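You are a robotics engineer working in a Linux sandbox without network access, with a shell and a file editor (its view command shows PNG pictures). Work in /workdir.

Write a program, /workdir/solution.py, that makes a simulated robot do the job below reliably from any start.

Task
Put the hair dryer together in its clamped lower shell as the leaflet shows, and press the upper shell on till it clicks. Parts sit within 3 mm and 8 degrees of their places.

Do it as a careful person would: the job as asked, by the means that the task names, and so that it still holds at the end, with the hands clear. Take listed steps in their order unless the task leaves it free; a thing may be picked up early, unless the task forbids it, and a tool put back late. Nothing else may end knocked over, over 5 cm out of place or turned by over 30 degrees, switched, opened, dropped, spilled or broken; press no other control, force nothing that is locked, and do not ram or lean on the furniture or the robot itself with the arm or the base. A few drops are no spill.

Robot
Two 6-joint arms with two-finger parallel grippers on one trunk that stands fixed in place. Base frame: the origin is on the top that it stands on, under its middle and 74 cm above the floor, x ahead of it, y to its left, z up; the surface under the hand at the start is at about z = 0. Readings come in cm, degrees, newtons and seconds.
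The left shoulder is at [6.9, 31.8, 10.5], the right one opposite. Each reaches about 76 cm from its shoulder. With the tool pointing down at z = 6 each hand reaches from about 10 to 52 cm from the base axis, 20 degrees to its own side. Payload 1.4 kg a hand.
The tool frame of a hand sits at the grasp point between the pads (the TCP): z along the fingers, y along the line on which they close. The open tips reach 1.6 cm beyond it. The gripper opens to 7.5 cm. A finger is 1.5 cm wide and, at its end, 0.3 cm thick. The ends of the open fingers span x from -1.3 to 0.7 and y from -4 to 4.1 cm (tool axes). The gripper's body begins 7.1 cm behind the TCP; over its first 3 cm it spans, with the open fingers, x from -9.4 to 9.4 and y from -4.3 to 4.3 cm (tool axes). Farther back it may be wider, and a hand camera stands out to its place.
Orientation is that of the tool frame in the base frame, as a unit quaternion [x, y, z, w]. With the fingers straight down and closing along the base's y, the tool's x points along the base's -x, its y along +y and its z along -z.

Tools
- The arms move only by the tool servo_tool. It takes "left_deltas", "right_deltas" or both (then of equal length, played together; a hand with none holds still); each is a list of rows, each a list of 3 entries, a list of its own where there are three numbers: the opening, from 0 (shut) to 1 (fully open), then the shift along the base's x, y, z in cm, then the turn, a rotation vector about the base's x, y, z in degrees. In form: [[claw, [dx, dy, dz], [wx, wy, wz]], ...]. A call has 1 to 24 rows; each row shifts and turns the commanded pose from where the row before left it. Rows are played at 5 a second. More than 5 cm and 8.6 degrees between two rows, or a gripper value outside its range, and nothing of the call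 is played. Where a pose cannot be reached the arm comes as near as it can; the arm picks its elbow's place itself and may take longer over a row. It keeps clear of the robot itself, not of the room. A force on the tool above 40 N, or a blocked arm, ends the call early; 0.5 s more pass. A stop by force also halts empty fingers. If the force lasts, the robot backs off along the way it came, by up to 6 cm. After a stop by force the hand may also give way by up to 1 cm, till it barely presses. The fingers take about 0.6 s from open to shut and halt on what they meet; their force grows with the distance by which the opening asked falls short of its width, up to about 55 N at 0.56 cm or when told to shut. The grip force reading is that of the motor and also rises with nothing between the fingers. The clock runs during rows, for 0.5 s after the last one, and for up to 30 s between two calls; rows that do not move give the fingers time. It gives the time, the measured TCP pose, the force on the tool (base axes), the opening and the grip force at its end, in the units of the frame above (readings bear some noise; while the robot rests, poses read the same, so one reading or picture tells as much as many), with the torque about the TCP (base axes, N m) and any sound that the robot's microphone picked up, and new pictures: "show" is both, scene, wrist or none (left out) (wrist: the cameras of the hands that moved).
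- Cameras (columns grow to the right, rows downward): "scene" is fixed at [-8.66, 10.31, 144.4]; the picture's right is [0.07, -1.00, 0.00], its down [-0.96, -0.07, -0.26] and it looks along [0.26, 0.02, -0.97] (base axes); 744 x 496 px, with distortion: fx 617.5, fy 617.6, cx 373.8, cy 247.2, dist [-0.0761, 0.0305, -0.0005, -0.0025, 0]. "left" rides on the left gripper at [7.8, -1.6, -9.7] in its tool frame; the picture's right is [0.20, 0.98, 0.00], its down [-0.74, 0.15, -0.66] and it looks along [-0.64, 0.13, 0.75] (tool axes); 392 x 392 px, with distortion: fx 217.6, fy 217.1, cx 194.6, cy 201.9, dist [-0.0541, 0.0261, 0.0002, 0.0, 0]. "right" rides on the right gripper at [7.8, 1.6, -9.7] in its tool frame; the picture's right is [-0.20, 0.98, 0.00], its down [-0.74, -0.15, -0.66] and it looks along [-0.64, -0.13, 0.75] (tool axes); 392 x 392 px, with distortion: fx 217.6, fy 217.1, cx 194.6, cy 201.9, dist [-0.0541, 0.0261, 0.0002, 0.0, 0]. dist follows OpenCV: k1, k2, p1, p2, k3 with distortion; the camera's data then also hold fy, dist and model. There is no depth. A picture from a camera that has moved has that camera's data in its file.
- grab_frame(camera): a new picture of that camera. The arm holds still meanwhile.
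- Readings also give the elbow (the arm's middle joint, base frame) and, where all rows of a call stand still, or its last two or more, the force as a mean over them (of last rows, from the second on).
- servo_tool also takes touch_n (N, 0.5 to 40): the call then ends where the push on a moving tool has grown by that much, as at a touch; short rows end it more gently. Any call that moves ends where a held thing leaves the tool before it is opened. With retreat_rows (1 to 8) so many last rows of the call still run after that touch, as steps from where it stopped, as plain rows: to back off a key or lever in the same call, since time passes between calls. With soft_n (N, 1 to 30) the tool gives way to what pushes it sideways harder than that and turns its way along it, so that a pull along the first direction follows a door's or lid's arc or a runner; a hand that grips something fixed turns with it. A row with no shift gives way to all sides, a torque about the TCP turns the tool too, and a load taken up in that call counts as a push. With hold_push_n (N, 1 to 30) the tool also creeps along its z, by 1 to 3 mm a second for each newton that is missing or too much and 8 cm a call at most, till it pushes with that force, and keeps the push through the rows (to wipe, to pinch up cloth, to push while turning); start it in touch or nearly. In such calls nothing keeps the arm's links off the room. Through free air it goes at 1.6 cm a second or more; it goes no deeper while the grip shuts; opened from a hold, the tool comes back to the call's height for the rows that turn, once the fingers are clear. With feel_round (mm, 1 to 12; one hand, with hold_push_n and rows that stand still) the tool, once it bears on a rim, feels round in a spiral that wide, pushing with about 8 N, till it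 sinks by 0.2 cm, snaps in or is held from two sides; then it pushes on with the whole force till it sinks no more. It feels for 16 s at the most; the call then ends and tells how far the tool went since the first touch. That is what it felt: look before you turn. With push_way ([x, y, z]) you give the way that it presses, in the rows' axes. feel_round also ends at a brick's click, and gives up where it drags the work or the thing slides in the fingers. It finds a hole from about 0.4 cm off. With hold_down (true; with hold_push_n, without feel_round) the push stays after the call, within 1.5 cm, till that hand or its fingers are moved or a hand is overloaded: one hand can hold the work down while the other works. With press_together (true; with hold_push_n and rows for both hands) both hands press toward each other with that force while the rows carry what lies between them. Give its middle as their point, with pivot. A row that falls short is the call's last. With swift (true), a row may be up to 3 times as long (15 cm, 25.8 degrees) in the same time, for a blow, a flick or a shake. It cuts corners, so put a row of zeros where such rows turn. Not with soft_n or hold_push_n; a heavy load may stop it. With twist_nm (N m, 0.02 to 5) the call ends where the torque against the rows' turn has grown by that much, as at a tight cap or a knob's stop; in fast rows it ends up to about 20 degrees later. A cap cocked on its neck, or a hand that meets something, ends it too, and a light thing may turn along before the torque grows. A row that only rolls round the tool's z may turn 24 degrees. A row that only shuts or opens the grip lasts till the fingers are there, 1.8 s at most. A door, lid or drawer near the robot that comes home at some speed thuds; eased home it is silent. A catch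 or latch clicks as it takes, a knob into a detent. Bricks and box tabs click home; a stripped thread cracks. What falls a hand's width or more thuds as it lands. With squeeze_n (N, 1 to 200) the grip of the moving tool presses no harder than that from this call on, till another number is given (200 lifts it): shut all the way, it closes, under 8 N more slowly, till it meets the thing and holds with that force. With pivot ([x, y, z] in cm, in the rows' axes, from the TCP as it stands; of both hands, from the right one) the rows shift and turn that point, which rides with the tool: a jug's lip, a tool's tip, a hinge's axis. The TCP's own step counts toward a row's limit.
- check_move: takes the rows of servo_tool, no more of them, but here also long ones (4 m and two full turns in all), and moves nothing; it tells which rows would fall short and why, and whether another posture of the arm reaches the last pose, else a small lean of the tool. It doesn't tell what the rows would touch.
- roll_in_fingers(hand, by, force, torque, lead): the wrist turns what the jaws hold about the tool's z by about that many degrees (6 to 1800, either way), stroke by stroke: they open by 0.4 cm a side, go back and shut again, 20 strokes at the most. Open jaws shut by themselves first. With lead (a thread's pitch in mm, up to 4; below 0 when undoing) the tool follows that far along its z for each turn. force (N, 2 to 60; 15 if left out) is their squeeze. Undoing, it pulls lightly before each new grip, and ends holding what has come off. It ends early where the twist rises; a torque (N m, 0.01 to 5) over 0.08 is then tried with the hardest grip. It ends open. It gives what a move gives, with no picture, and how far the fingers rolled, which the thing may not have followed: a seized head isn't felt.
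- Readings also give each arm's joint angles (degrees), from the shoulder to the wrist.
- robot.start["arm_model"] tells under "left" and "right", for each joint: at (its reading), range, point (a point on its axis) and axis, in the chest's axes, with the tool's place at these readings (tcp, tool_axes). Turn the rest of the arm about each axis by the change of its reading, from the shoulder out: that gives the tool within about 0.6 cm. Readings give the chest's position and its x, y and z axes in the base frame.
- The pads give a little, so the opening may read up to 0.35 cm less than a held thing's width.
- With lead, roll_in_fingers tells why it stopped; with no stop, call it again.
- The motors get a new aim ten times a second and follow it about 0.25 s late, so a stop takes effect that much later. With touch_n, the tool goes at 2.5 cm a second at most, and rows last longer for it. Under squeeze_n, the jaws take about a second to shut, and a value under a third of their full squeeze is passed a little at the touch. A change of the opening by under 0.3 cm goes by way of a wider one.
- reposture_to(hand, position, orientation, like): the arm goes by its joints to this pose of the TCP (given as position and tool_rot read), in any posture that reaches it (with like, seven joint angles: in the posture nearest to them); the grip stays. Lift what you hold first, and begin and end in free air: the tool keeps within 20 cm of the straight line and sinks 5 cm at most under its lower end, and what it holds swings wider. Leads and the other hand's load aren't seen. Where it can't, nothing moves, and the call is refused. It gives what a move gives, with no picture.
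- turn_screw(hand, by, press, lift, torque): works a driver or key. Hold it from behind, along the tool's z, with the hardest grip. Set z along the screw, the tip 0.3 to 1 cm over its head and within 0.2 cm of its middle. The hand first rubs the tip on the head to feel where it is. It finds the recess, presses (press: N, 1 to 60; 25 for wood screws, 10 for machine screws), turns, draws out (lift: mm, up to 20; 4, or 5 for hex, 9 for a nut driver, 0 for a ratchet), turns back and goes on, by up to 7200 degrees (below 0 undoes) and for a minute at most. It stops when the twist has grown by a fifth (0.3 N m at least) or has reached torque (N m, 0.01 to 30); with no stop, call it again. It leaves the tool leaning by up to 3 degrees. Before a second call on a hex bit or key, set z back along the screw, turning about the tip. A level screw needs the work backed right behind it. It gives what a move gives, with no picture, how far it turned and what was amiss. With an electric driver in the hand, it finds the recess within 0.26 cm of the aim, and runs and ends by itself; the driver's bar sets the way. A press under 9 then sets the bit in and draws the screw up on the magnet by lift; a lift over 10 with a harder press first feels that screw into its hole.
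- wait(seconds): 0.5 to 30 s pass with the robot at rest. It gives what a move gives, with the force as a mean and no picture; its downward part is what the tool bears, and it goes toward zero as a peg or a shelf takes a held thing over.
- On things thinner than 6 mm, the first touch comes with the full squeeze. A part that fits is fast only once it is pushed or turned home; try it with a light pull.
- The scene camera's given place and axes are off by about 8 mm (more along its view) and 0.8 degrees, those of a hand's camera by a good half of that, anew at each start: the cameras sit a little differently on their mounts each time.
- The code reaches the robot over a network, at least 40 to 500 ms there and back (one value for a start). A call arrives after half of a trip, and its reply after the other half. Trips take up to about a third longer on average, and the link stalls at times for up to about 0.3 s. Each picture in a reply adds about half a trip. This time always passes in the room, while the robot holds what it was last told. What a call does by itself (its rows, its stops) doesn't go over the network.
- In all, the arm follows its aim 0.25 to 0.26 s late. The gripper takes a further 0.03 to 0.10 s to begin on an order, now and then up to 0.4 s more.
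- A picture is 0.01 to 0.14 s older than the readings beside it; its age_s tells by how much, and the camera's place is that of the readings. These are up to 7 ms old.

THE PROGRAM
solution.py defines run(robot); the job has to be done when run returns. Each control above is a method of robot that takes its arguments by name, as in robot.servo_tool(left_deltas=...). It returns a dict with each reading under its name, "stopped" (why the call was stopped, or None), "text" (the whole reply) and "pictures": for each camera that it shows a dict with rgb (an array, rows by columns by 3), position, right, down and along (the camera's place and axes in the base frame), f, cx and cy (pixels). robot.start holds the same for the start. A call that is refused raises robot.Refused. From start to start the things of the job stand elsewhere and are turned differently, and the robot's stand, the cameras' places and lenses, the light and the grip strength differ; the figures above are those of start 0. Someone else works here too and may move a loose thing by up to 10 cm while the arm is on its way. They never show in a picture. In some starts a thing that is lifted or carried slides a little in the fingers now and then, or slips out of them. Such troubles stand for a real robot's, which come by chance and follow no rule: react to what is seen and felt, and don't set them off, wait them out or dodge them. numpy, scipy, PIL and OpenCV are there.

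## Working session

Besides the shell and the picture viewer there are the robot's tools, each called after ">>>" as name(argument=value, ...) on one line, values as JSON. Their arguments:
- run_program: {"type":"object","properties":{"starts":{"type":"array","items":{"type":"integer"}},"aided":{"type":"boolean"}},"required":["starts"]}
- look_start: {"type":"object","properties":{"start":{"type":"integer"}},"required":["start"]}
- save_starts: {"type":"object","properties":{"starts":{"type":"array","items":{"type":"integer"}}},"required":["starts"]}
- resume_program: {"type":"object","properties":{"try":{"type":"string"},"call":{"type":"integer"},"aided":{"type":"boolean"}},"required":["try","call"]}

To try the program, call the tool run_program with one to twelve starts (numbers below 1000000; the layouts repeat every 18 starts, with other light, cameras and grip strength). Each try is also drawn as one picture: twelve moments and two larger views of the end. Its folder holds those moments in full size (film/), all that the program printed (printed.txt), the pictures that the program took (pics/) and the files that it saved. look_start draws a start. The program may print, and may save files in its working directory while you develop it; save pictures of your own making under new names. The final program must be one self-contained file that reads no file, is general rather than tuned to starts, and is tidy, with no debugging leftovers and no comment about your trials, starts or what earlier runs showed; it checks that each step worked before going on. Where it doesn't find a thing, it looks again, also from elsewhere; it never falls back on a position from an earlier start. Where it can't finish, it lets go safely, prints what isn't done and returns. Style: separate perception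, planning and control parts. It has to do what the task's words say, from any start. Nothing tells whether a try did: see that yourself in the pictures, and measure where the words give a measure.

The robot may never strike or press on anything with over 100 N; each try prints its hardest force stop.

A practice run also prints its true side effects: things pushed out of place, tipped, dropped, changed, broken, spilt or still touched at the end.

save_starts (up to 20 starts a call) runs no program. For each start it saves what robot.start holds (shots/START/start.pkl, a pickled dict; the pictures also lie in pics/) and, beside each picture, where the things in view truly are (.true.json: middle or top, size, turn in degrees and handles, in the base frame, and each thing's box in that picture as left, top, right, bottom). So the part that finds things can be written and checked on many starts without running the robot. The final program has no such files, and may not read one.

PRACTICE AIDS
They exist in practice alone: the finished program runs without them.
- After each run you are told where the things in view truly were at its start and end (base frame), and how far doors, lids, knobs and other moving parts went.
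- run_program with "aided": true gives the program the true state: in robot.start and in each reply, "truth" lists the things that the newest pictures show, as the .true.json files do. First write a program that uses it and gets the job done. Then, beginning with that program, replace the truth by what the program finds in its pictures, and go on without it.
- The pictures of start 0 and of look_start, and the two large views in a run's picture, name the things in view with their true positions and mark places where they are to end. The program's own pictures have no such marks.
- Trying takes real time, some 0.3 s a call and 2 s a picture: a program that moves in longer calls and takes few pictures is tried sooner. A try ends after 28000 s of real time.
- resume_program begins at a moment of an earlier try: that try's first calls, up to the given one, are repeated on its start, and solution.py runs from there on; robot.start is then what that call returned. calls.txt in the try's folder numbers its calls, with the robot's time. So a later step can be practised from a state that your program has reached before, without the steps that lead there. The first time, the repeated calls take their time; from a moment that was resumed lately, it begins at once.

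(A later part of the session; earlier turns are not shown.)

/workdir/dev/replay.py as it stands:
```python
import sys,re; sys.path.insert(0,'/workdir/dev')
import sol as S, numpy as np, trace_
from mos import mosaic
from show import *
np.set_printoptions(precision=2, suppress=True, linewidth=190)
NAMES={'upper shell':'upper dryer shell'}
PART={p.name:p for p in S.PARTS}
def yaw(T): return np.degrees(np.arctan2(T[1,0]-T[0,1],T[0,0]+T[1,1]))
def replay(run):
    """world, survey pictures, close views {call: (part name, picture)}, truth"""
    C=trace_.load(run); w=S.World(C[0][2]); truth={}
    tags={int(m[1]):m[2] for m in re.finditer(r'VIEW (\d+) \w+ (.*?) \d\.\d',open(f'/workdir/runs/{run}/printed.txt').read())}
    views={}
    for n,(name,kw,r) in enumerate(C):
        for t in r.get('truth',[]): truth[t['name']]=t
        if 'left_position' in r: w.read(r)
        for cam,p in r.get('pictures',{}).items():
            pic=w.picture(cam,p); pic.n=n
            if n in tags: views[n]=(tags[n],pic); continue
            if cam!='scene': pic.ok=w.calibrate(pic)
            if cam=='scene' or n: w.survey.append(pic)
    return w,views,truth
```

```bash
cd /workdir && cat src/50_planning.py src/60_arm.py
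```

```text
# ======================================================================================================================
# Planning
# ======================================================================================================================

PARK = np.array([0., -30, 0, -35, 0, 0])
CRUISE = 9.        # no loose part is that tall
UNKNOWN = 27.5     # nor is the leaflet
HOVER = 3.5
ROOM = 2.5         # degrees that are kept from the joints' limits


def other_hand(hand):
    return HANDS[hand == HANDS[0]]


def subdivided(hand, corners, step):
    """Postures along a broken line in joint space, `step` cm or 2.6 times as many degrees apart at the most."""
    path = [corners[0]]
    for a, b in zip(corners, corners[1:]):
        poses = tool_pose(hand, np.linspace(a, b, 9))
        moves = difference(poses[:-1], poses[1:])
        size = max(8 * length(moves[:, :3]).max(), 8 * length(moves[:, 3:]).max() / 2.6, abs(b - a).max() / 3.5)
        path += list(np.linspace(a, b, int(np.ceil(size / step)) + 1)[1:])


class Space:
    """The room that one arm has, with what it holds."""
    MARGIN = .7    # kept by all but the fingers and their load

    def __init__(self, world, hand, opening=None, but=(), loaded=True, other=None):
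        self.world, self.hand, self.blocks = world, hand, world.blocks(but)
        self.opening = world.opening[hand] if opening is None else opening
        self.other = world.balls(other_hand(hand)) if other is None else robot_balls(other_hand(hand), other, FULL_OPENING)
        self.floor = 0 if LEAFLET in world.known else UNKNOWN
        part = world.held(hand) if loaded else None
        self.load = [np.insert(apply(world.belief.local(part.name), thinned(part.mesh.points, 80)), 3, .05, 1)] if part else []

    def measure(self, q, opening=None):
        """For each posture, the least gap to anything and the height of the hand's lowest point."""
        centres, radii = robot_balls(self.hand, q, self.opening if opening is None else opening, self.load)
        radii = radii + self.MARGIN * (np.arange(len(radii)) <= ARM_BALL_COUNT + len(PALM_BALLS))
        upper, wrist = len(LINK_BALLS[0]) + len(LINK_BALLS[1]), ARM_BALL_COUNT
        lowest = (centres[:, upper:, 2] - radii[upper:]).min(1)
        gaps = [lowest - self.floor, (self.world.wall_distance(centres[:, upper - 2:]) - radii[upper - 2:]).min(1) + 2]

        points, sizes = centres[:, upper - 3:], radii[upper - 3:]
        low, high = points.min((0, 1)) - 9, points.max((0, 1)) + 9
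        for block in self.blocks:
            if length(block.T[:3, 3] - np.clip(block.T[:3, 3], low, high)) < length(block.half):
                gaps.append((block.distance(points) - sizes).min(1))
        gaps.append((length(centres[:, wrist:, None] - centres[:, None, :upper + 2])
                     - radii[wrist:, None] - radii[:upper + 2]).min((1, 2)) + self.MARGIN)
        near = length(self.other[0] - np.clip(self.other[0], low, high)) < self.other[1]
        if near.any():
            gaps.append((length(points[:, :, None] - self.other[0][near]) - sizes[:, None] - self.other[1][near]).min((1, 2)) - 1)
        return np.min(gaps, 0), lowest

    def gaps(self, q, opening=None):
        return np.concatenate([self.measure(q[k:k + 64], opening)[0] for k in range(0, len(q), 64)])

    def way_out(self, q):
        """Postures that take the hand straight up from q, leaning where that is needed to reach."""
        (gap,), (lowest,) = self.measure(q[None])
        T, heights = tool_pose(self.hand, q), np.arange(0, min(CRUISE + 1.5 - lowest, 12), .7)
        best, merit = q[None], -np.inf
        if len(heights) < 2 or self.floor:
            return best
        outward = -rz(q[0])[:3, 1]
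        for lean, axis in [(0, outward)] + [(lean, axis) for lean in (12, 24, 36) for axis in (T[:3, 1], -T[:3, 1], outward)]:
            steps = np.c_[0 * heights, 0 * heights, heights, np.outer(lean * np.clip((heights - 1) / 8, 0, 1), axis)]
            path = joint_angles(self.hand, stepped(T, steps))
            path = path[:np.argmin(np.r_[joint_room(path) > min(ROOM, joint_room(q)) - .5, False])]
            gaps, lows = self.measure(path) if len(path) else ([], [])
            count = np.argmin(np.r_[np.greater(gaps, min(gap, .4) - .15), False])
            if count and min(lows[count - 1], CRUISE) + min(gaps[count - 1], 1.5) - lean / 30 > merit:
                best, merit = path[:count], min(lows[count - 1], CRUISE) + min(gaps[count - 1], 1.5) - lean / 30
            if merit > CRUISE:
                break
        return best

    def allows(self, corners):
        """Whether a way keeps its distance. Near its ends it may be as close and as low as they are."""
        path = subdivided(self.hand, corners, 1.5)
        gaps, lows = self.measure(path)
        steps = np.arange(len(path))
        need_gap = np.minimum(1.5, np.minimum(gaps[0] + .1 * steps, gaps[-1] + .1 * steps[::-1]) - .3)
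        need_low = np.minimum(CRUISE, np.minimum(lows[0] + .3 * steps, lows[-1] + .3 * steps[::-1]) - 1.5)
        return (gaps >= need_gap).all() and (lows >= need_low).all()

    def path(self, start, goal):
        """Postures from start to goal, one for each row of a move, or None."""
        ends = tool_pose(self.hand, np.array([start, goal]))
        if length(ends[0, :3, 3] - ends[1, :3, 3]) < 10 and abs(goal - start).max() < 40 and self.allows([start, goal]):
            return subdivided(self.hand, [start, goal], 1.5)
        out, back = self.way_out(start), self.way_out(goal)[::-1]
        a, b = out[-1], back[0]

        def drawn_in(q, share):
            return q + share * (PARK - q) * [0, 1, 1, 1, 1, 0]
        shares = sorted(grid(*[(0, .12, .3, .6, 1)] * 2).tolist(), key=sum)
        ways = [[a, drawn_in(a, first), drawn_in(b, second), b] for first, second in shares]
        for _ in range(120):
            p, r = (drawn_in(q, self.world.rng.uniform()) + self.world.rng.normal(0, [15, 10, 10, 10, 10, 30]) for q in (a, b))
            ways += [[a, p, r, b]] * bool(joint_room(np.array([p, r])).min() > ROOM)
        way = next(filter(self.allows, ways), None)
        if way is None:
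            return None
        return np.vstack([out[:-1:2], subdivided(self.hand, way, 2.4 if self.load else 3.), back[:0:-2][::-1]])


def camera_poses(world, hand, q):
    return tool_pose(hand, q) @ world.belief.local((hand, 'mount'))


def survey_views(world, hand, count):
    """Postures whose pictures add most to the top view."""
    q = world.rng.uniform([-95, -50, -40, -75, -50, -115], [95, 35, 60, 15, 50, 115], (2500, 6))
    q[:, 3] -= q[:, 1] + q[:, 2]
    q = q[(joint_room(q) > ROOM) & (tool_pose(hand, q)[:, 2, 3] > 14)]
    cells = TopView.CELLS[::10, ::10].reshape(-1, 2)
    wanted = (world.wall_distance(cells) > -3 - 20 * (LEAFLET not in world.known)) & (cells[:, 0] > 0)
    wanted &= length(cells - BASE[hand][:2]) < np.minimum(length(cells - BASE[other_hand(hand)][:2]) + 15, 75)
    seen = world.overview.layer(0)[1][::10, ::10].ravel()[wanted]
    cameras = camera_poses(world, hand, q)
    P = apply(inv(cameras), np.insert(cells[wanted], 2, 0, 1))
    x, y = np.moveaxis(P[..., :2] / np.maximum(P[..., 2:], .1), -1, 0)
    worth = ((abs(x) < .8) & (y > -.85) & (y < -.05)) * np.clip(215 * cameras[:, 2:3, 3] / np.square(P).sum(-1), 0, 6) ** 2
    space, views = Space(world, hand, other=PARK), []
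    for _ in range(count):
        gains = np.log((seen + worth + 5) / (seen + 5)).sum(1)
        order = np.argsort(-gains)[:300]
        free = order[space.gaps(q[order]) > 2.5]
        if len(free):
            views.append(q[free[0]])
            seen = seen + worth[free[0]]
    return sorted(views, key=lambda view: view[0])


def close_view(world, hand, target, radius, but=(), avoid=()):
    """Cost and posture of a good look at a target, from another side than the places to avoid; or None."""
    count, rng = 3000, world.rng
    azimuth = np.degrees(np.arctan2(*(target - BASE[hand])[1::-1]))
    swing, pitch, side, roll, far = rng.uniform([-30, -70, -40, -115, 1], [30, 15, 40, 115, 2], (count, 5)).T
    rays = unit(np.c_[rng.uniform([-.3, -.55], [.3, -.2], (count, 2)), np.ones(count)]) * ((18 + radius) * far)[:, None]
    T = rz(azimuth + swing) @ ry(pitch) @ rx(side) @ rz(roll) @ DOWN
    T[:, :3, 3] = target - (T[:, :3, :3] @ apply(world.belief.local((hand, 'mount')), rays)[..., None])[..., 0]
    q = joint_angles(hand, T)
    q, far = q[joint_room(q) > ROOM], far[joint_room(q) > ROOM]
    eyes = camera_poses(world, hand, q)[:, :3, 3]
    sight = unit(eyes - target)
    cost = 2 * far + 6 * (sight[:, 2] - .88) ** 2 + abs(q - world.belief.joints(hand)).sum(1) / 400 + abs(q[:, 5]) / 300
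    for place in avoid:
        cost += 3 * np.exp(-np.square(sight - unit(place - target)).sum(1) / .3)
    order = np.argsort(cost)[:128]
    if not len(order):
        return None
    gaps, lows = Space(world, hand, other=PARK).measure(q[order])
    lines = target + np.linspace(.08, .9, 25)[:, None] * (eyes[order] - target)[:, None]
    hidden = np.min([block.distance(lines).min(1) for block in world.blocks(but)], 0) < .4
    cost = cost[order] + 4 * hidden + np.where((gaps > 2) & (lows > CRUISE - 1), 0, np.inf)
    return (cost.min(), q[order[cost.argmin()]]) if np.isfinite(cost.min()) else None


@dataclass(eq=False)
class Grip:
    T: np.ndarray    # the tool's pose in the part's frame
    width: float
    cost: float
    slack: float = 0.    # 1 for a grip that is already taken: it may come nearer to the limits


def grips_of(part):
    """All grips that touch a part with the pads alone."""
    grips = []
    for pinch in part.pinches:
        balls = np.vstack([PALM_BALLS, *CAMERA_BALL.values(), finger_balls(pinch.width + .3)])
        for (rank, standoff), side, tilt in product(enumerate(pinch.standoffs), (0, 180), range(-130, 131, 10)):
            T = shift(*pinch.middle) @ rz(side + 90 * (pinch.axis == 'x')) @ ry(tilt) @ shift(z=standoff + TIP) @ DOWN
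            if min((block.distance(apply(T, balls[:, :3])) - balls[:, 3]).min() for block in part.blocks) > 0:
                grips.append(Grip(T, pinch.width, pinch.cost + .1 * rank))
    return grips


def seats_of(part):
    """The poses in the dryer that are right for a part, and what each costs."""
    ways = grid((0, 180) if part.reversible else (0,), np.arange(-180, 180, 10) if part.round else (0,))
    return part.seat @ rz(ways[:, 0]) @ ry(ways[:, 1]), abs(ways[:, 1]) / 100


def table_places(world, part):
    """Poses in which a part can be put down clear of everything, and what each costs."""
    cells = np.insert(TopView.CELLS, 2, .3, -1)
    taken = world.wall_distance(cells) < 4
    for block in world.blocks(but=[part]):
        taken |= block.distance(np.insert(TopView.CELLS, 2, min(block.T[2, 3], 5), -1)) < .3
    clear, bare = distance_transform_edt(~taken, TopView.CELL), world.overview.share('table')
    spots = grid(np.arange(10, 68, 5), np.arange(-55, 66, 5), np.arange(0, 180 if part.reversible else 360, 30))
    rest = part.rests[0]
    places = shift(spots[:, 0], spots[:, 1]) @ rz(spots[:, 2]) @ shift(*-part.mesh.middle[:2]) @ rest
    outline = apply(places, thinned(part.mesh.points, 40))[..., :2]
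    at = tuple(np.moveaxis(np.clip((outline - TopView.CELLS[0, 0]) / TopView.CELL, 0, np.subtract(taken.shape, 1)), -1, 0).astype(int))
    free = clear[at].min(1)
    cost = np.exp(-free / 3) + 1.5 * (1 - bare[at].mean(1))
    return places[free > 1.5], cost[free > 1.5]


def press_pose(world, point):
    """The hand that best presses on a point of the dryer, and its pose in the dryer's frame."""
    lean, side, yaw = grid(range(-30, 31, 10), range(-30, 31, 10), range(0, 360, 30)).T
    poses = shift(*point) @ ry(lean) @ rx(side) @ rz(yaw) @ shift(z=TIP) @ DOWN
    options = []
    for hand in HANDS:
        q = joint_angles(hand, shift(z=np.array([[0], [HOVER]])) @ world.pose(LOWER_SHELL) @ poses)
        room = joint_room(q).min(0)
        cost = np.hypot(lean, side) / 20 + np.exp(-room / 8) + abs(q[0, :, 5]) / 200 + length(world.pose(LOWER_SHELL)[:3, 3] - BASE[hand]) / 50
        order = [k for k in np.argsort(cost) if room[k] > ROOM + 1][:40]
        if order:
            gaps = Space(world, hand, 0., [UPPER_SHELL, *PARTS], other=PARK).gaps(q[0, order])
            options += [(cost[k], hand, poses[k]) for k, gap in zip(order, gaps) if gap > .5]
    return min(options, key=lambda option: option[0])[1:] if options else None


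class Router:
    """Finds the best chain of grips that takes a part to its seat. Between two grips the part is put down."""
    PUT_DOWN = 2.

    def __init__(self, world, part):
        self.world, self.part, self.grips = world, part, grips_of(part)
        seats, seat_costs = seats_of(part)
        spots, spot_costs = table_places(world, part)
        self.seat_count, self.seats = len(seats), seats
        self.places = np.concatenate([world.pose(LOWER_SHELL) @ seats, spots, [world.pose(part)]])
        self.place_costs = np.r_[seat_costs, spot_costs + self.PUT_DOWN, np.inf]
        self.spaces = {hand: Space(world, hand, but=[part], loaded=False, other=PARK) for hand in HANDS}
        self.errors = {hand: world.belief.joints(hand) - world.belief.posture[hand].q for hand in HANDS}
        holder = world.holder(part)
        self.moves = [(hand, grip) for hand in HANDS for grip in self.grips]
        if holder:
            self.moves.append((holder, Grip(inv(world.belief.local(part.name)), world.widths[holder], 0., 1.)))
        self.costs = np.array([self.reach_costs(*move) for move in self.moves])
        self.checked = np.zeros(self.costs.shape, bool)

    def postures(self, hand, grip, places):
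        """Joint angles at the grip and above it."""
        T = self.places[places] @ grip.T
        return joint_angles(hand, np.array([T, shift(z=HOVER) @ T]))

    def reach_costs(self, hand, grip):
        costs = np.full(len(self.places), np.inf)
        lean = 180 - tilt_of(self.places @ grip.T)
        places = np.flatnonzero((lean < 65) & (length(self.places[:, :3, 3] - BASE[hand]) < 85))
        q = self.postures(hand, grip, places)
        room = np.minimum(joint_room(q), joint_room(q - self.errors[hand])).min(0) + 2.5 * grip.slack
        cost = grip.cost + .6 * (lean[places] / 40) ** 2 + np.exp(-np.maximum(room - ROOM, 0) / 4)
        costs[places] = np.where(room > ROOM + 1, cost, np.inf)
        return costs

    def check(self, move, places):
        """Strike out those of the places at which a move's hand would touch something. Tells if there was news."""
        places = places[~self.checked[move, places] & np.isfinite(self.costs[move, places])]
        if len(places):
            hand, grip = self.moves[move]
            q = self.postures(hand, grip, places)
            gaps = self.spaces[hand].gaps(q.reshape(-1, 6), min(grip.width + .5, FULL_OPENING)).reshape(2, -1).min(0)
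            gaps += .25 * grip.slack
            self.costs[move, places] += np.where(gaps > 0, .5 * np.exp(-np.maximum(gaps, 0) / .15), np.inf)
            self.checked[move, places] = True
        return len(places) > 0

    def chain(self):
        """Total cost, and the (move, from, to) of each step of the cheapest chain as far as it has been checked."""
        onward = np.where(np.arange(len(self.places)) < self.seat_count, 0, np.inf)
        fresh = 2 * len(self.grips)
        stages = []
        for _ in range(4):
            totals = self.costs + self.place_costs + onward
            targets, carried = totals.argmin(1), totals.min(1)
            picks = (self.costs + carried[:, None])[:fresh]
            stages.append((targets, picks.argmin(0)))
            onward = np.r_[np.zeros(self.seat_count), picks.min(0)[self.seat_count:]]
        held = len(self.moves) > fresh
        steps, place = [], len(self.places) - 1
        for targets, picks in stages[::-1]:
            move = fresh if held and not steps else picks[place]
            steps.append((move, None if move == fresh else place, targets[move]))
            place = targets[move]
            if place < self.seat_count:
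                break
        return carried[fresh] if held else onward[-1], steps

    def free_place(self):
        """A place on the table at which the part that is held can be put down, or None."""
        spots = np.arange(self.seat_count, len(self.places) - 1)
        self.check(-1, spots[np.argsort((self.costs[-1] + self.place_costs)[spots])[:100]])
        costs = np.where(self.checked[-1], self.costs[-1] + self.place_costs, np.inf)[spots]
        return self.places[spots[costs.argmin()]] if np.isfinite(costs.min()) else None

    def next_step(self):
        """Hand, grip, the pose to take the part to and whether that is a seat (then in the dryer's frame); or None."""
        for _ in range(400):
            cost, steps = self.chain()
            if not np.isfinite(cost):
                return None
            news = False
            for move, origin, target in steps:
                rivals = np.argsort(self.costs[move] + self.place_costs)[:12]
                news |= self.check(move, np.unique([target, *([] if origin is None else [origin])]))
                if news:
                    self.check(move, rivals)
            if not news:
                move, _, target = steps[0]
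                seated = target < self.seat_count
                return *self.moves[move], self.seats[target] if seated else self.places[target], seated
        return None


# ======================================================================================================================
# Control: one arm
# ======================================================================================================================

class Setback(Exception):
    """A step did not work out. The job goes on from how things stand."""


def line(start, goal, step):
    """Poses along a straight line, without its start."""
    move = difference(start, goal)
    count = int(max(length(move[:3]) / step, length(move[3:]) / (3 * step))) + 1
    return list(stepped(start, np.outer(np.arange(1, count + 1) / count, move)))


class Arm:
    """Moves a hand to true poses. The bias is what the command needs on top to overcome sag and friction."""
    BIAS_LIMIT = np.array([1., 1., 1.4, 3., 3., 3.])
    CLOSE = np.array([.01, .01, .03, .08, .08, .08])

    def __init__(self, robot, world, hand):
        self.robot, self.world, self.hand = robot, world, hand
        self.command, self.bias = read_pose(robot.start, hand), np.zeros(6)
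        self.claw, self.reply, self.clicked = min(world.opening[hand] / FULL_OPENING, 1.), robot.start, False

    @property
    def tool(self):
        return self.world.belief.tool(self.hand)

    def command_for(self, T):
        q = self.world.belief.readings_for(self.hand, T)
        if joint_room(q) < -2:
            raise Setback(f'the {self.hand} hand cannot reach there')
        return stepped(tool_pose(self.hand, q), self.bias)

    def send(self, commands, **options):
        """Play commanded poses. Steps that are too long for one row are split."""
        poses = [self.command]
        for command in commands:
            move = difference(poses[-1], command)
            poses += line(poses[-1], command, 2.5) if length(move[:3]) > 4.8 or length(move[3:]) > 8.4 else [command]
        for first in range(0, len(poses) - 1, 24):
            part = np.array(poses[first:first + 25])
            rows = [[self.claw, step[:3].tolist(), step[3:].tolist()] for step in difference(part[:-1], part[1:])]
            self.reply = self.robot.servo_tool(**{f'{self.hand}_deltas': rows}, show='none', **options)
            self.world.read(self.reply)
            self.clicked |= any(word in str(self.reply.get('heard')) for word in ('snap', 'click'))
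            self.command = part[-1]
            if self.reply['stopped'] or 'out of reach' in self.reply['text']:
                self.command, self.bias = read_pose(self.reply, self.hand), np.zeros(6)
                raise Setback(self.reply['stopped'] or f'the {self.hand} hand fell short')

    def set_opening(self, opening, **options):
        self.claw = float(np.clip(opening / FULL_OPENING, 0, 1))
        self.send([self.command] * 2, **options)

    def look(self):
        return self.world.picture(self.hand, self.robot.grab_frame(camera=self.hand)['pictures'][self.hand])

    def travel(self, q, opening=None):
        """Go to a posture by a clear path. An empty hand takes on a new opening on the way."""
        widest = max(self.world.opening[self.hand], opening or 0)
        path = Space(self.world, self.hand, widest).path(self.world.belief.joints(self.hand), q)
        if path is None:
            raise Setback(f'no clear path for the {self.hand} hand')
        if opening is not None:
            self.claw = min(opening / FULL_OPENING, 1.)
        commands = []
        for T in tool_pose(self.hand, path[1:]):
            self.bias *= .8
            commands.append(self.command_for(T))
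        self.send(commands + commands[-1:])

    def glide(self, goal, step=.7):
        """Go to a pose in a straight line."""
        self.send([self.command_for(T) for T in line(self.tool, goal, step)])

    def height_over(self, goal):
        return self.tool[2, 3] - goal[2, 3]

    def correct(self, goal, upward=True):
        """Add to the bias from what is missing to the goal."""
        error = difference(self.tool, goal)
        error -= np.clip(error, -self.CLOSE, self.CLOSE)
        error[2] = error[2] if upward else min(error[2], 0)
        self.bias = np.clip(self.bias + .6 * error, -self.BIAS_LIMIT, self.BIAS_LIMIT)

    def settle(self, goal, sideways, upward=.2, tries=6):
        """Go to a pose and work off the remaining error."""
        self.glide(goal)
        for _ in range(tries):
            error = difference(self.tool, goal)
            if length(error[:2]) < sideways and abs(error[2]) < upward and length(error[3:]) < 1:
                break
            self.correct(goal)
            self.send([self.command_for(goal)])

    def line_up(self, goal, height, sideways):
        """Come down in short steps to that height over a pose. The joints do not turn back, so friction stays the same."""
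        aim = shift(z=self.height_over(goal)) @ goal
        self.send([self.command_for(aim)])
        for _ in range(12):
            error, left = difference(self.tool, goal), self.height_over(goal)
            if left < height + .12 and length(error[:2]) < sideways and length(error[3:]) < .5:
                break
            self.correct(aim, upward=False)
            aim = shift(z=np.clip(height, left - .3, left)) @ goal
            self.send([self.command_for(aim)])

    def push(self, goal, depth, wriggle=0.):
        """Aim that far below the present height, on the line down to a pose. Gives how far the hand has sunk."""
        before = self.height_over(goal)
        end = self.command_for(shift(z=before - depth) @ goal)
        angle = np.arange(1, 20) * .9
        size = wriggle * np.minimum(np.minimum(.4 + angle / 12, 1), (angle[-1] - angle) / 3)
        steps = np.c_[np.cos(angle), np.sin(angle), 0 * angle, 0 * angle, 0 * angle, 3 * np.sin(.6 * angle)] * size[:, None]
        self.send(line(self.command, end, .2) + list(stepped(end, steps)) * (wriggle > 0))
        return before - self.height_over(goal)

    def lower(self, goal, depth, wriggles=()):
        """Go down till something holds the hand up, and wriggle if that is short of the goal. Gives the height left."""
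        wriggles, wriggle = list(wriggles), 0.
        while self.height_over(goal) > -1.5:
            if self.push(goal, depth * (.7 if wriggle else 1), wriggle) > depth / 3:
                wriggle = 0.
            elif wriggles and self.height_over(goal) > .2:
                wriggle = wriggles.pop(0)
            else:
                break
        return self.height_over(goal)
```

```bash
cd /workdir && cat src/70_job.py
```

```text
# ======================================================================================================================
# Control: the job
# ======================================================================================================================

class Assembly:
    TRIES = 14                                   # steps that one part may take
    PATIENCE = 3                                 # times that the same setback may come
    SQUEEZE = 35.
    MOVED = [1.5, 1.5, .1, 1, 1, 12]             # what may have happened to a part on the table ...
    SLIPPED = [.4, .01, .4, .1, 8, .1]           # ... in the fingers ...
    NUDGED = [.4, .4, .4, 5, 5, 5]               # ... and in the dryer

    def __init__(self, robot):
        self.robot, self.world = robot, World(robot.start)
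        self.arms = {hand: Arm(robot, self.world, hand) for hand in HANDS}
        self.fitted, self.trusted = [], None

    # ---- looking

    def park(self, hand):
        if abs(self.world.belief.joints(hand) - PARK).max() > 5:
            self.arms[hand].travel(PARK)

    def arm(self, hand):
        """An arm to work with, once the other is out of its way."""
        self.park(other_hand(hand))
        return self.arms[hand]

    def scene(self):
        return self.world.picture('scene', self.robot.grab_frame(camera='scene')['pictures']['scene'])

    def look(self, arm):
        """A picture from a hand, which also tells anew where the arm is against the fixture and the rack."""
        picture = arm.look()
        for thing in (LOWER_SHELL, RACK):
            if thing in self.world.known and self.world.best_pictures([picture], thing, self.world.pose(thing)):
                self.world.track(picture, thing)
        return picture

    def prepare(self):
        """Find how the cameras sit on the hands, raise the arms and find the workplace."""
        world = self.world
        world.survey.append(world.picture('scene', self.robot.start['pictures']['scene']))
        world.map_room()
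        for hand in HANDS:
            world.calibrate(world.picture(hand, self.robot.start['pictures'][hand]))
        for hand in HANDS:
            self.park(hand)
        world.survey.append(self.scene())
        world.study_survey()
        for _ in range(3):
            self.survey()
            if all(thing in world.known for thing in (LOWER_SHELL, RACK, LEAFLET)):
                break
        if LOWER_SHELL not in world.known:
            raise Setback('the lower shell was not found')
        self.take_stock(world.survey[::-1][:-1])

    def survey(self, count=3):
        """Look over the table with both hands."""
        world, pictures = self.world, []
        for hand in HANDS:
            for k, q in enumerate(survey_views(world, hand, count)):
                with suppress(Setback):
                    self.arm(hand).travel(q, (5., 2.6)[k % 2])
                    pictures.append(self.arms[hand].look())
                    world.calibrate(pictures[-1])
                    for thing in (LOWER_SHELL, RACK, LEAFLET):
                        if thing in world.known and world.best_pictures(pictures[-1:], thing, world.pose(thing)):
                            world.track(pictures[-1], thing)
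        world.survey += pictures
        world.study_survey()
        return pictures

    def take_stock(self, pictures):
        """Look for the parts whose places are not known, those that are plainest to see first."""
        for part in sorted(PARTS, key=lambda part: (part is not UPPER_SHELL, -part.clarity)):
            if part not in self.world.known and part not in self.fitted:
                self.world.recognise(part, pictures)

    def close_look(self, place, thing, earlier=()):
        """A picture of a place from near by, from another side than the earlier ones."""
        eyes = [picture.pose[:3, 3] for picture in earlier]
        views = [(*view, hand) for hand in HANDS if (view := close_view(self.world, hand, place, thing.mesh.radius, [thing], eyes))]
        if not views:
            raise Setback(f'no way to look at the {thing.name}')
        _, q, hand = min(views, key=lambda view: view[0] + 2 * bool(earlier and view[2] != earlier[0].camera))
        self.arm(hand).travel(q, FULL_OPENING)
        return self.look(self.arms[hand])

    def inspect(self, part, place):
        """Find out how a part lies near that place, from two sides or more."""
        world = self.world
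        hints = [world.pose(part)] if part in world.known else []
        pictures = [self.close_look(place, part)]
        for enough in (np.inf, World.SURE, World.GOOD + .05, World.GOOD + .05):
            quality = world.recognise(part, pictures, place, hints)
            if quality > enough and world.settle_direction(part, pictures):
                self.check_neighbours(part, pictures)
                return True
            if len(pictures) == 4 or len(pictures) > 1 and not quality:
                return False
            place = part.middle(world.pose(part)) if quality else place
            pictures.append(self.close_look(place, part, pictures))

    def check_neighbours(self, part, pictures):
        """Bring the loose parts around a part up to date, so that the hand keeps clear of them."""
        world = self.world
        for other in PARTS:
            if other in world.known and other not in [part, *self.fitted, *DISC_PARTS]:
                T = world.pose(other)
                near = length(other.middle(T) - part.middle(world.pose(part))) < 10 + other.mesh.radius
                views = world.best_pictures(pictures, other, T)[:2] if near else []
                if views and not any([world.track(picture, other, self.MOVED) for picture in views]):
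                    if not world.recognise(other, pictures, other.middle(T)):
                        world.put(other, T, self.MOVED)

    def find(self, part):
        """Make sure of a loose part: where it was seen last, then wherever new pictures suggest."""
        world = self.world
        if part in world.known and self.inspect(part, part.middle(world.pose(part))):
            return
        for thorough in (False, True):
            world.forget(part)
            pictures = self.survey() if thorough else []
            for hand in HANDS:
                self.park(hand)
            pictures.append(self.scene())
            seen = [part.middle(world.pose(part))] if world.recognise(part, pictures) else []
            for place in seen or world.candidates(part, pictures)[:1 + 2 * thorough]:
                if self.inspect(part, place):
                    return
        world.forget(part)
        raise Setback(f'the {part.name} was not found')

    # ---- handling

    def above(self, hand, T):
        q = joint_angles(hand, shift(z=HOVER) @ T)
        if joint_room(q) < 0:
            raise Setback(f'the {hand} hand cannot reach there')
        return q

    def pick(self, arm, part, grip):
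        world, hand = self.world, arm.hand
        planned = world.pose(part) @ grip.T
        way = joint_angles(hand, shift(z=np.array([0, 1, 2, HOVER])) @ planned)
        openings = np.minimum(grip.width + np.array([2.2, 1.5, 1., .7]), FULL_OPENING)
        space = Space(world, hand, but=[part])
        opening = next((opening for opening in openings if space.gaps(way, opening).min() > .15), openings[-1])
        arm.travel(self.above(hand, planned), opening)
        for height, leeway in ((HOVER, self.MOVED), (1.6, None)):
            arm.settle(shift(z=height) @ world.pose(part) @ grip.T, .05 * height + .05)
            fit = world.track(self.look(arm), part, leeway)
            change = difference(planned, world.pose(part) @ grip.T)
            if leeway and not fit or length(change[:3]) > 2.5 or length(change[3:]) > 15:
                raise Setback(f'the {part.name} is not where it was')
        goal = world.pose(part) @ grip.T
        arm.settle(goal, .08, .12)
        arm.set_opening(0, squeeze_n=self.SQUEEZE)
        world.widths[hand] = grip.width
        if not self.holds(arm):
            self.let_go(arm, opening)
            raise Setback(f'the fingers closed to {world.opening[hand]:.1f} cm on the {part.name}')
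        off = untwist(inv(arm.tool) @ world.pose(part) @ grip.T) * [1, 0, 1, 0, 1, 0]
        world.put(part, twist(off) @ inv(grip.T), [.1, .03, .1, .5, 2, .5], hand)
        arm.glide(shift(z=HOVER) @ arm.tool, .5)
        self.check_hold(arm, part)

    def holds(self, arm):
        return -.36 < self.world.opening[arm.hand] - self.world.widths[arm.hand] < .3 and self.world.opening[arm.hand] > .1

    def check_hold(self, arm, part):
        """See that a part is still in the fingers, and how."""
        if not self.holds(arm):
            raise Setback(f'the {part.name} slipped out')
        self.world.track(self.look(arm), part, self.SLIPPED)

    def let_go(self, arm, opening):
        """Stop pressing, open the fingers and draw them straight up."""
        arm.send([arm.command_for(arm.tool)])
        part = self.world.held(arm.hand)
        if part:
            self.world.belief.hand_over(part.name, None)
        arm.set_opening(opening)
        arm.glide(shift(z=HOVER) @ arm.tool, .5)

    def put_down(self, arm, part, place):
        world = self.world
        place = shift(z=world.support(part.middle(place)[:2], 1.)[0]) @ place

        def goal():
            return place @ inv(world.belief.local(part.name))
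        arm.travel(self.above(arm.hand, goal()))
        self.check_hold(arm, part)
        arm.settle(shift(z=1.6) @ goal(), .3, .4)
        arm.line_up(goal(), .9, .3)
        arm.lower(goal(), .6)
        world.touch_down(part, place[2, 3])
        self.let_go(arm, world.widths[arm.hand] + 1.2)
        world.belief.loosen(part.name, [.2, .2, .05, 1, 1, 3])
        self.trusted = part if world.track(self.look(arm), part, self.MOVED) else None

    def insert(self, arm, part, seat):
        world = self.world

        def goal():
            return world.pose(LOWER_SHELL) @ seat @ inv(world.belief.local(part.name))
        arm.travel(self.above(arm.hand, goal()))
        self.check_hold(arm, part)
        for attempt in range(3):
            arm.settle(shift(z=part.entry + 1.3) @ goal(), .2, .3)
            arm.line_up(goal(), part.entry + .8, .15)
            self.check_hold(arm, part)
            arm.line_up(goal(), part.entry + .25, .05)
            if arm.lower(goal(), .8, (.5, .7, .9)) < part.entry / 2:
                break
            arm.glide(shift(z=part.entry + 2) @ goal())
            world.belief.loosen(part.name, np.multiply(self.SLIPPED, .25))
        else:
            raise Setback(f'the {part.name} did not go in')
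        self.let_go(arm, world.widths[arm.hand] + .5)
        world.belief.loosen(part.name, [.08, .08, .1, 1, 1, 1])
        picture = self.look(arm)
        if not ((world.track(picture, part) or world.track(picture, part, self.NUDGED)) and self.in_place(part)):
            raise Setback(f'the {part.name} does not sit right')

    def press(self, point):
        """Press on a point of the upper shell with shut fingers, harder and harder till it clicks."""
        world = self.world
        hand, T = press_pose(world, point) or (None, None)
        if hand is None:
            raise Setback('no hand can press there')
        arm = self.arm(hand)
        arm.travel(self.above(hand, world.pose(LOWER_SHELL) @ T), 0.)
        self.look(arm)
        goal = world.pose(LOWER_SHELL) @ T
        arm.settle(shift(z=1.6) @ goal, .2, .3)
        arm.line_up(goal, .9, .15)
        arm.lower(goal, .6)
        for depth in (1.4, 2.2, 3., 3.6):
            arm.push(goal, depth)
            if arm.clicked or arm.reply[f'{hand}_force'][2] > 25:
                break
        arm.glide(shift(z=HOVER) @ goal)
        world.track(self.look(arm), UPPER_SHELL, self.NUDGED)

    def in_place(self, part):
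        distance, angle = part.misfit(self.world.in_dryer(part))
        return distance < .28 and angle < 7

    # ---- the job

    def step(self, part):
        """Take a part one step nearer to its place. Tells whether it is there."""
        world = self.world
        if not world.holder(part) and self.trusted is not part:
            self.find(part)
            if self.in_place(part):
                return True
        self.trusted = None
        plan = Router(world, part).next_step()
        if plan is None:
            raise Setback(f'no grip takes the {part.name} to its place')
        hand, grip, target, seated = plan
        if not world.holder(part):
            self.pick(self.arm(hand), part, grip)
        elif seated:
            self.insert(self.arm(hand), part, target)
            return True
        else:
            self.put_down(self.arm(hand), part, target)
        return False

    def recover(self):
        """After a setback, see what the hands still hold, and take them out of the work."""
        world = self.world
        for arm in self.arms.values():
            with suppress(Setback):
                arm.send([arm.command] * 3)
            part = world.held(arm.hand)
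            if part and not self.holds(arm):
                T = world.pose(part)
                world.put(part, shift(z=min(0, part.seat[2, 3] - T[2, 3])) @ T, self.MOVED)

    def fit(self, part):
        """Bring a part to its place."""
        self.trusted = part if part in DISC_PARTS and part in self.world.known else None
        setbacks = []
        for _ in range(self.TRIES):
            try:
                if self.step(part):
                    self.fitted.append(part)
                    return
            except Setback as setback:
                print(f'{part.name}: {setback}')
                self.recover()
                setbacks.append(str(setback))
                if setbacks.count(setbacks[-1]) == self.PATIENCE:
                    break
        raise Setback(f'the {part.name} could not be fitted')

    def check_inside(self):
        """Look at all that has been fitted. Gives the parts that are not in their places."""
        world, doubted = self.world, list(self.fitted)
        for part in doubted:
            world.belief.loosen(part.name, [.05, .05, .05, 1, 1, 1])
        pictures = []
        while doubted and len(pictures) < 6:
            pictures.append(self.close_look(doubted[0].middle(world.pose(doubted[0])), doubted[0], pictures[-1:]))
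            shown = [part for part in doubted if world.best_pictures(pictures[-1:], part, world.pose(part))]
            good = [part for part in shown if world.track(pictures[-1], part) and self.in_place(part)]
            doubted = [part for part in doubted[1:] + doubted[:1] if part not in good]
        return [part for part in PARTS if part in doubted]

    def close(self):
        """Set the upper shell on and press it till it clicks."""
        for arm in self.arms.values():
            arm.clicked = False
        self.fit(UPPER_SHELL)
        for point in PRESS_POINTS:
            try:
                self.press(point)
            except Setback as setback:
                print(f'pressing: {setback}')
                self.recover()
            if any(arm.clicked for arm in self.arms.values()):
                return
        raise Setback('the upper shell did not click')

    def withdraw(self):
        """Put down what is still held and take the hands clear."""
        for arm in self.arms.values():
            part = self.world.held(arm.hand)
            if part:
                with suppress(Setback):
                    place = Router(self.world, part).free_place()
                    if place is not None:
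                        self.put_down(self.arm(arm.hand), part, place)
            with suppress(Setback):
                self.park(arm.hand)

    def run(self):
        try:
            self.prepare()
            for part in PARTS[:-1]:
                self.fit(part)
            for part in self.check_inside():
                self.fitted.remove(part)
                self.fit(part)
            self.close()
            print('The hair dryer is assembled and its upper shell has clicked home.')
        except Setback as setback:
            missing = ', '.join(part.name for part in PARTS if part not in self.fitted) or 'none'
            print(f'Not done: {setback}. Parts that are not in their places: {missing}.')
        self.withdraw()


def run(robot):
    Assembly(robot).run()
```

```bash
cd /workdir && cat dev/drivers.py dev/trace_.py dev/ed.py; cat tmp/r1.py tmp/r2.py; ls dev runs tmp | head -120
```

```text
import numpy as np, pickle, time, functools
NAMES={'upper shell':'upper dryer shell'}
def instrument(S, tap):
    f=open('log.txt','w'); tr=open('tracks.pkl','wb'); st={'goal':None}
    def log(*a): print('[%d]'%tap.n,*a,file=f,flush=True)
    def wrap(cls,name):
        def deco(fn):
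            old=getattr(cls,name); setattr(cls,name,lambda self,*a,**k: fn(old,self,*a,**k))
        return deco
    def yaw(T): return np.degrees(np.arctan2(T[1,0]-T[0,1],T[0,0]+T[1,1]))
    def vs(w,th):
        t=tap.truth.get(NAMES.get(th.name,th.name))
        if th not in w.known or th not in S.PARTS: return ''
        T=w.pose(th); s='at %s y%.0f'%(th.middle(T),yaw(T))
        if t: s+=' err %s y%.0f (t%s)'%(th.middle(T)-t['centre'],(yaw(T)-t['yaw']-90+90)%180-90,t['tilt'])
        if w.holder(th): s+=' loc %s'%(S.untwist(w.belief.local(th.name)@S.inv(st.get('L',np.eye(4))))*[1,1,1,57.3,57.3,57.3])
        return s
    @wrap(S.World,'picture')
    def _(old,w,cam,data): p=old(w,cam,data); p.n=tap.n; return p
    @wrap(S.World,'track')
    def _(old,w,p,th,*a,**k):
        with w.at(p): T0=w.relation(p,th)(w.belief.x)
        fit=old(w,p,th,*a,**k)
        with w.at(p): T1=w.relation(p,th)(w.belief.x)
        pickle.dump((p.n,p.camera,th.name,T0,T1,fit and fit.quality),tr); tr.flush()
        d=S.difference(p.pose@T0,p.pose@T1)
        log('  track',p.n,th.name,'q%.2f c%.2f e%.2f n%d d%s'%(fit.quality,fit.colours,fit.edges,fit.size,d) if fit else 'FAIL',vs(w,th)); return fit
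    @wrap(S.World,'recognise')
    def _(old,w,th,pics,*a):
        t=time.process_time(); q=old(w,th,pics,*a); log('recognise',th.name,[p.n for p in pics],'q%.2f'%q,vs(w,th),'%.0fs'%(time.process_time()-t))
        for p in pics[-3:] if a else []:
            if q:
                with w.at(p): T1=w.relation(p,th)(w.belief.x)
                pickle.dump((p.n,p.camera,th.name,T1,T1,q),tr)
        return q
    @wrap(S.Router,'next_step')
    def _(old,r):
        out=old(r); cost,steps=r.chain()
        log('ROUTE',r.part.name,'NONE' if out is None else ' > '.join('%s lean%.0f w%.1f to %s'%(r.moves[m][0],180-S.tilt_of(r.places[t]@r.moves[m][1].T),r.moves[m][1].width,r.places[t][:2,3].round()) for m,o,t in steps)+' %.1f'%cost); return out
    @wrap(S.Arm,'send')
    def _(old,arm,*a,**k):
        try: return old(arm,*a,**k)
        finally:
            if st['goal'] is not None: log('     ',st['what'],S.difference(st['goal'],arm.tool),'F',np.round(arm.reply[arm.hand+'_force'],1),'o',arm.reply[arm.hand+'_opening'])
    for name in ('settle','line_up','push'):
        @wrap(S.Arm,name)
        def _(old,arm,goal,*a,name=name,**k):
            st['goal'],st['what']=goal,name+(' %.1f %.1f'%(a+(0,))[:2] if name=='push' else '')
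            try: return old(arm,goal,*a,**k)
            finally: st['goal']=None
    @wrap(S.Arm,'set_opening')
    def _(old,arm,o,**k): old(arm,o,**k); log('opening',arm.hand,'%.2f ->'%o,arm.reply[arm.hand+'_opening'],'grip',arm.reply[arm.hand+'_grasp_force'])
    for name in ('pick','put_down','insert','find','press','recover','survey','check_inside'):
        if hasattr(S.Assembly,name):
            @wrap(S.Assembly,name)
            def _(old,job,*a,name=name,**k):
                if name=='pick': st['L']=S.inv(a[2].T)
                log(name.upper(),*[getattr(x,'name',getattr(x,'hand','')) for x in a],'t',tap.last.get('t'))
                try: return old(job,*a,**k)
                except S.Setback as e: log('SETBACK',e); raise
    @wrap(S.Assembly,'in_place')
    def _(old,job,part):
        ok=old(job,part); T=job.world.in_dryer(part)
        if S.length(T[:3,3]-part.seat[:3,3])<3: log('IN PLACE?',part.name,ok,T[:3,3]-part.seat[:3,3],np.round(part.misfit(T),2),'truth',tap.truth.get(NAMES.get(part.name,part.name)))
        return ok
    return log
def job(S, tap, arg):
    log=instrument(S,tap); job=S.Assembly(tap)
    if arg is None: return job.run()
    job.prepare()
    for k in arg:
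        try: job.fit(S.PARTS[k]) if k<10 else job.close()
        except S.Setback as e:
            print('GAVE UP',e)
            if any(job.world.held(h) for h in S.HANDS): break
    print('fitted',[p.name[:6] for p in job.fitted])
    job.withdraw()
def dither(S, tap, arg):
    job=S.Assembly(tap); w=job.world; rng=np.random.default_rng(1); hand='left'; arm=job.arms[hand]
    w.survey.append(w.picture('scene', tap.start['pictures']['scene'])); w.map_room()
    for h in S.HANDS: job.park(h)
    A=np.array([.45,.8,.6,.7,.45,.5])
    def wave(amp,n,rep): return np.repeat([amp*(1-k/n)*(-1)**k for k in range(n)],rep)
    modes={'plain':None,'1.3/6/1':wave(1.3,6,1),'2/8/1':wave(2,8,1),'1.2/6/2':wave(1.2,6,2)}
    res={m:[] for m in modes}
    w.survey.append(job.scene()); w.study_survey(); base=S.shift(38,22,13.5)@S.ry(-12)@S.DOWN
    arm.travel(S.joint_angles(hand,base))
    for trial in range(9):
        for m,wv in modes.items():
            goal=S.stepped(base,rng.uniform(-1,1,6)*[2,3,1,2,2,4]); arm.bias*=.5
            arm.glide(S.shift(z=1.5)@goal); arm.glide(goal); E=[S.difference(goal,arm.tool)]
            for k in range(4):
                if wv is None: arm.correct(goal); arm.send([arm.command_for(goal)])
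                else:
                    if k: arm.correct(goal)
                    else: arm.bias*=1
                    c=arm.command_for(goal); q=S.joint_angles(hand,c)
                    arm.send(list(S.tool_pose(hand,q+np.outer(wv,A*[1,1,-1,1,1,1])))+[c])
                E.append(S.difference(goal,arm.tool))
            res[m].append(E)
    for m,E in res.items():
        E=np.array(E); print(m); 
        for k in range(5): print('   ',k,'rms',np.sqrt((E[:,k]**2).mean(0)).round(3).tolist())
"""dev wrapper: logs calls, pictures and world snapshots; drivers"""
import pickle, time, copy, os, traceback, numpy as np, sys
np.set_printoptions(precision=2, suppress=True, linewidth=190)
class Tap:
    def __init__(s, robot):
        s._r, s.start, s.Refused, s.n, s.f, s.truth, s.last = robot, robot.start, robot.Refused, 0, open('calls.pkl', 'wb'), {}, robot.start
        s.note('start', {}, robot.start)
    def note(s, name, kw, r):
        for t in r.get('truth', []): s.truth[t['name']] = t
        pickle.dump((name, kw, r), s.f); s.f.flush(); s.last = r
    def __getattr__(s, name):
        def call(**kw):
            r = getattr(s._r, name)(**kw); s.n += 1; s.note(name, kw, r)
            if r.get('stopped'): print('   [%d] STOPPED' % s.n, r['stopped'])
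            for l in r.get('text','').splitlines():
                if any(x in l for x in ('sound','heard','click','thud','crack','microphone')): print('   [%d]' % s.n, l)
            return r
        return call
def drive(S, robot, name, arg):
    import importlib, drivers
    tap = Tap(robot); t = time.process_time()
    try: getattr(drivers, name)(S, tap, arg)
    except Exception: traceback.print_exc(file=sys.stdout)
    import resource
    print('calls', tap.n, 'cpu %.0f s' % (time.process_time() - t), 'robot time', tap.last.get('t'), 'MB', resource.getrusage(0).ru_maxrss // 1024)
def load(run):
    out = []
    with open(f'/workdir/runs/{run}/calls.pkl', 'rb') as f:
        while True:
            try: out.append(pickle.load(f))
            except EOFError: return out
def sub(f,*pairs):
    s=open(f).read()
    for a,b in pairs:
        assert s.count(a)==1,(f,a,s.count(a)); s=s.replace(a,b)
    open(f,'w').write(s)
def between(f,a,b,new):
    s=open(f).read(); i=s.index(a); j=s.index(b,i) if b else len(s); open(f,'w').write(s[:i]+new+s[j:])
# router on all layouts, from the truth
import sys,time,pickle; sys.path.insert(0,'dev'); sys.path.insert(0,'tmp')
from replay import *
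from fake import truth
def world(s):
    st=pickle.load(open(f'shots/{s}/start.pkl','rb')); d=truth(s); w=S.World(st); w.survey.append(w.picture('scene',st['pictures']['scene']))
    t=d['nozzle grille']; R=S.rz(t['yaw']+90); F=S.shift(*t['centre'][:2])@R@S.shift(9.3,-19.6); w.put(S.LOWER_SHELL,F,[.1]*6)
    w.put(S.RACK,S.shift(*d['lint filter']['centre'][:2])@R,[.1]*6)
    t=d.get('leaflet'); w.put(S.LEAFLET,S.shift(*t['centre'][:2])@S.rz(t['yaw']+90)@S.shift(-9.65) if t else F@S.shift(11,-2),[.1]*6)
    for p in S.PARTS:
        t=d.get(NAMES.get(p.name,p.name))
        if t: R=S.rz(t['yaw']+90); w.put(p,S.shift(*(t['centre']-p.middle(R)))@R,[.1]*6)
    w.map_room(); c=np.array([(-35,-48),(73,-48),(73,100),(-35,100)]) if s%18!=9 else np.array([(-50,-40),(105,-40),(105,47),(-50,47)]); w.walls=S.ConvexHull(c).equations
    return w
if __name__=='__main__':
  for s in map(int,sys.argv[1:]):
    w=world(s); out=[]; t0=time.time()
    for p in S.PARTS:
        if p not in w.known: out.append('?'); continue
        r=S.Router(w,p); step=r.next_step(); cost,steps=r.chain()
        out.append(p.name[:4]+':'+('NONE' if step is None else '>'.join(r.moves[m][0][0].upper()+'%.0f'%(180-S.tilt_of(r.places[t]@r.moves[m][1].T)) for m,o,t in steps)+'(%.1f)'%cost))
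        w.put(p,w.pose(S.LOWER_SHELL)@p.seat,[.1]*6)
    print(s,' '.join(out),'%.0fs'%(time.time()-t0),flush=True)
import sys; sys.path.insert(0,'dev'); sys.path.insert(0,'tmp')
from r1 import *
for s,k in eval(sys.argv[1]):
    w=world(s)
    for p in S.PARTS[:k]: w.put(p,w.pose(S.LOWER_SHELL)@p.seat,[.1]*6)
    p=S.PARTS[k]; r=S.Router(w,p); last=len(r.places)-1; T=w.pose(p)
    print(s,p.name,T[:3,3],'yaw %.0f'%yaw(T),'dist',[round(S.length((T[:3,3]-S.BASE[h])[:2]),1) for h in S.HANDS],'reachable picks',np.isfinite(r.costs[:,last]).sum(),'seat moves',np.isfinite(r.costs[:,:r.seat_count]).any(1).sum())
    rows=[]
    for m in np.flatnonzero(np.isfinite(r.costs[:,last])):
        h,g=r.moves[m]; q=r.postures(h,g,np.array([last])).reshape(-1,6); sp=r.spaces[h]; op=min(g.width+.5,7.5); gap=sp.gaps(q,op).min()
        c,rad=S.robot_balls(h,q,op); names={t.name:min((b.placed(w.pose(t)).distance(c[:,7:])-rad[7:]).min() for b in t.blocks) for t in w.known if t is not p}
        n=min(names,key=names.get); rows.append((gap,h,'lean%.0f'%(180-S.tilt_of(T@g.T)),g.width,n,round(names[n],2),'low %.2f'%sp.measure(q,op)[1].min(),'wall %.1f'%(w.wall_distance(c[:,5:])-rad[5:]).min()))
    for row in sorted(rows,key=lambda x:-x[0])[:2]: print('     ',round(row[0],2),*row[1:])
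    best=[(S.joint_room(r.postures(h,g,np.array([last]))).ravel(),h,180-S.tilt_of(T@g.T),g.width,r.postures(h,g,np.array([last]))[0,0]) for h,g in r.moves]
    print('     best room',*sorted(best,key=lambda b:-b[0].min())[0])
dev:
__pycache__
base.py
dbg.py
drivers.py
ed.py
ex.py
ex1.py
ins.py
kin.py
lg.py
models.py
mos.py
replay.py
rig.py
show.py
sol.py
trace_.py
tv.py
v
vis.py

runs:
002_start1
003_start4
004_start10
005_start2
005_start3
007_start23
007_start4
008_start0
008_start11
008_start13
008_start15
008_start3
008_start5
008_start8
008_start9
009_start1
009_start12
010_start1
010_start12
011_start12
012_start1
012_start12
013_start0
013_start10
013_start14
013_start2
013_start4
013_start7

tmp:
B_004_start10.pkl
B_005_start2.pkl
B_005_start3.pkl
a.png
b.png
b1.py
b2.py
c1.py
c2.py
c3.py
c4.py
c5.py
c6.py
calls.pkl
collect.py
d1.py
e1.py
e2.py
e3.py
fake.py
fits.pkl
fix3.pkl
g1.py
g2.py
g3.py
grip.pkl
j1.py
j2.py
k.py
k1.py
l1.py
leaf.png
mem.log
o1
o1.txt
o2
o2.txt
p1.py
p2.py
q1.py
q2.py
r1.py
r2.py
s1.py
s2.py
s3.py
s4.py
s5.py
s6.py
s7.py
s8.py
t0.py
tones.pkl
tones.py
w.png
x0.npy
```

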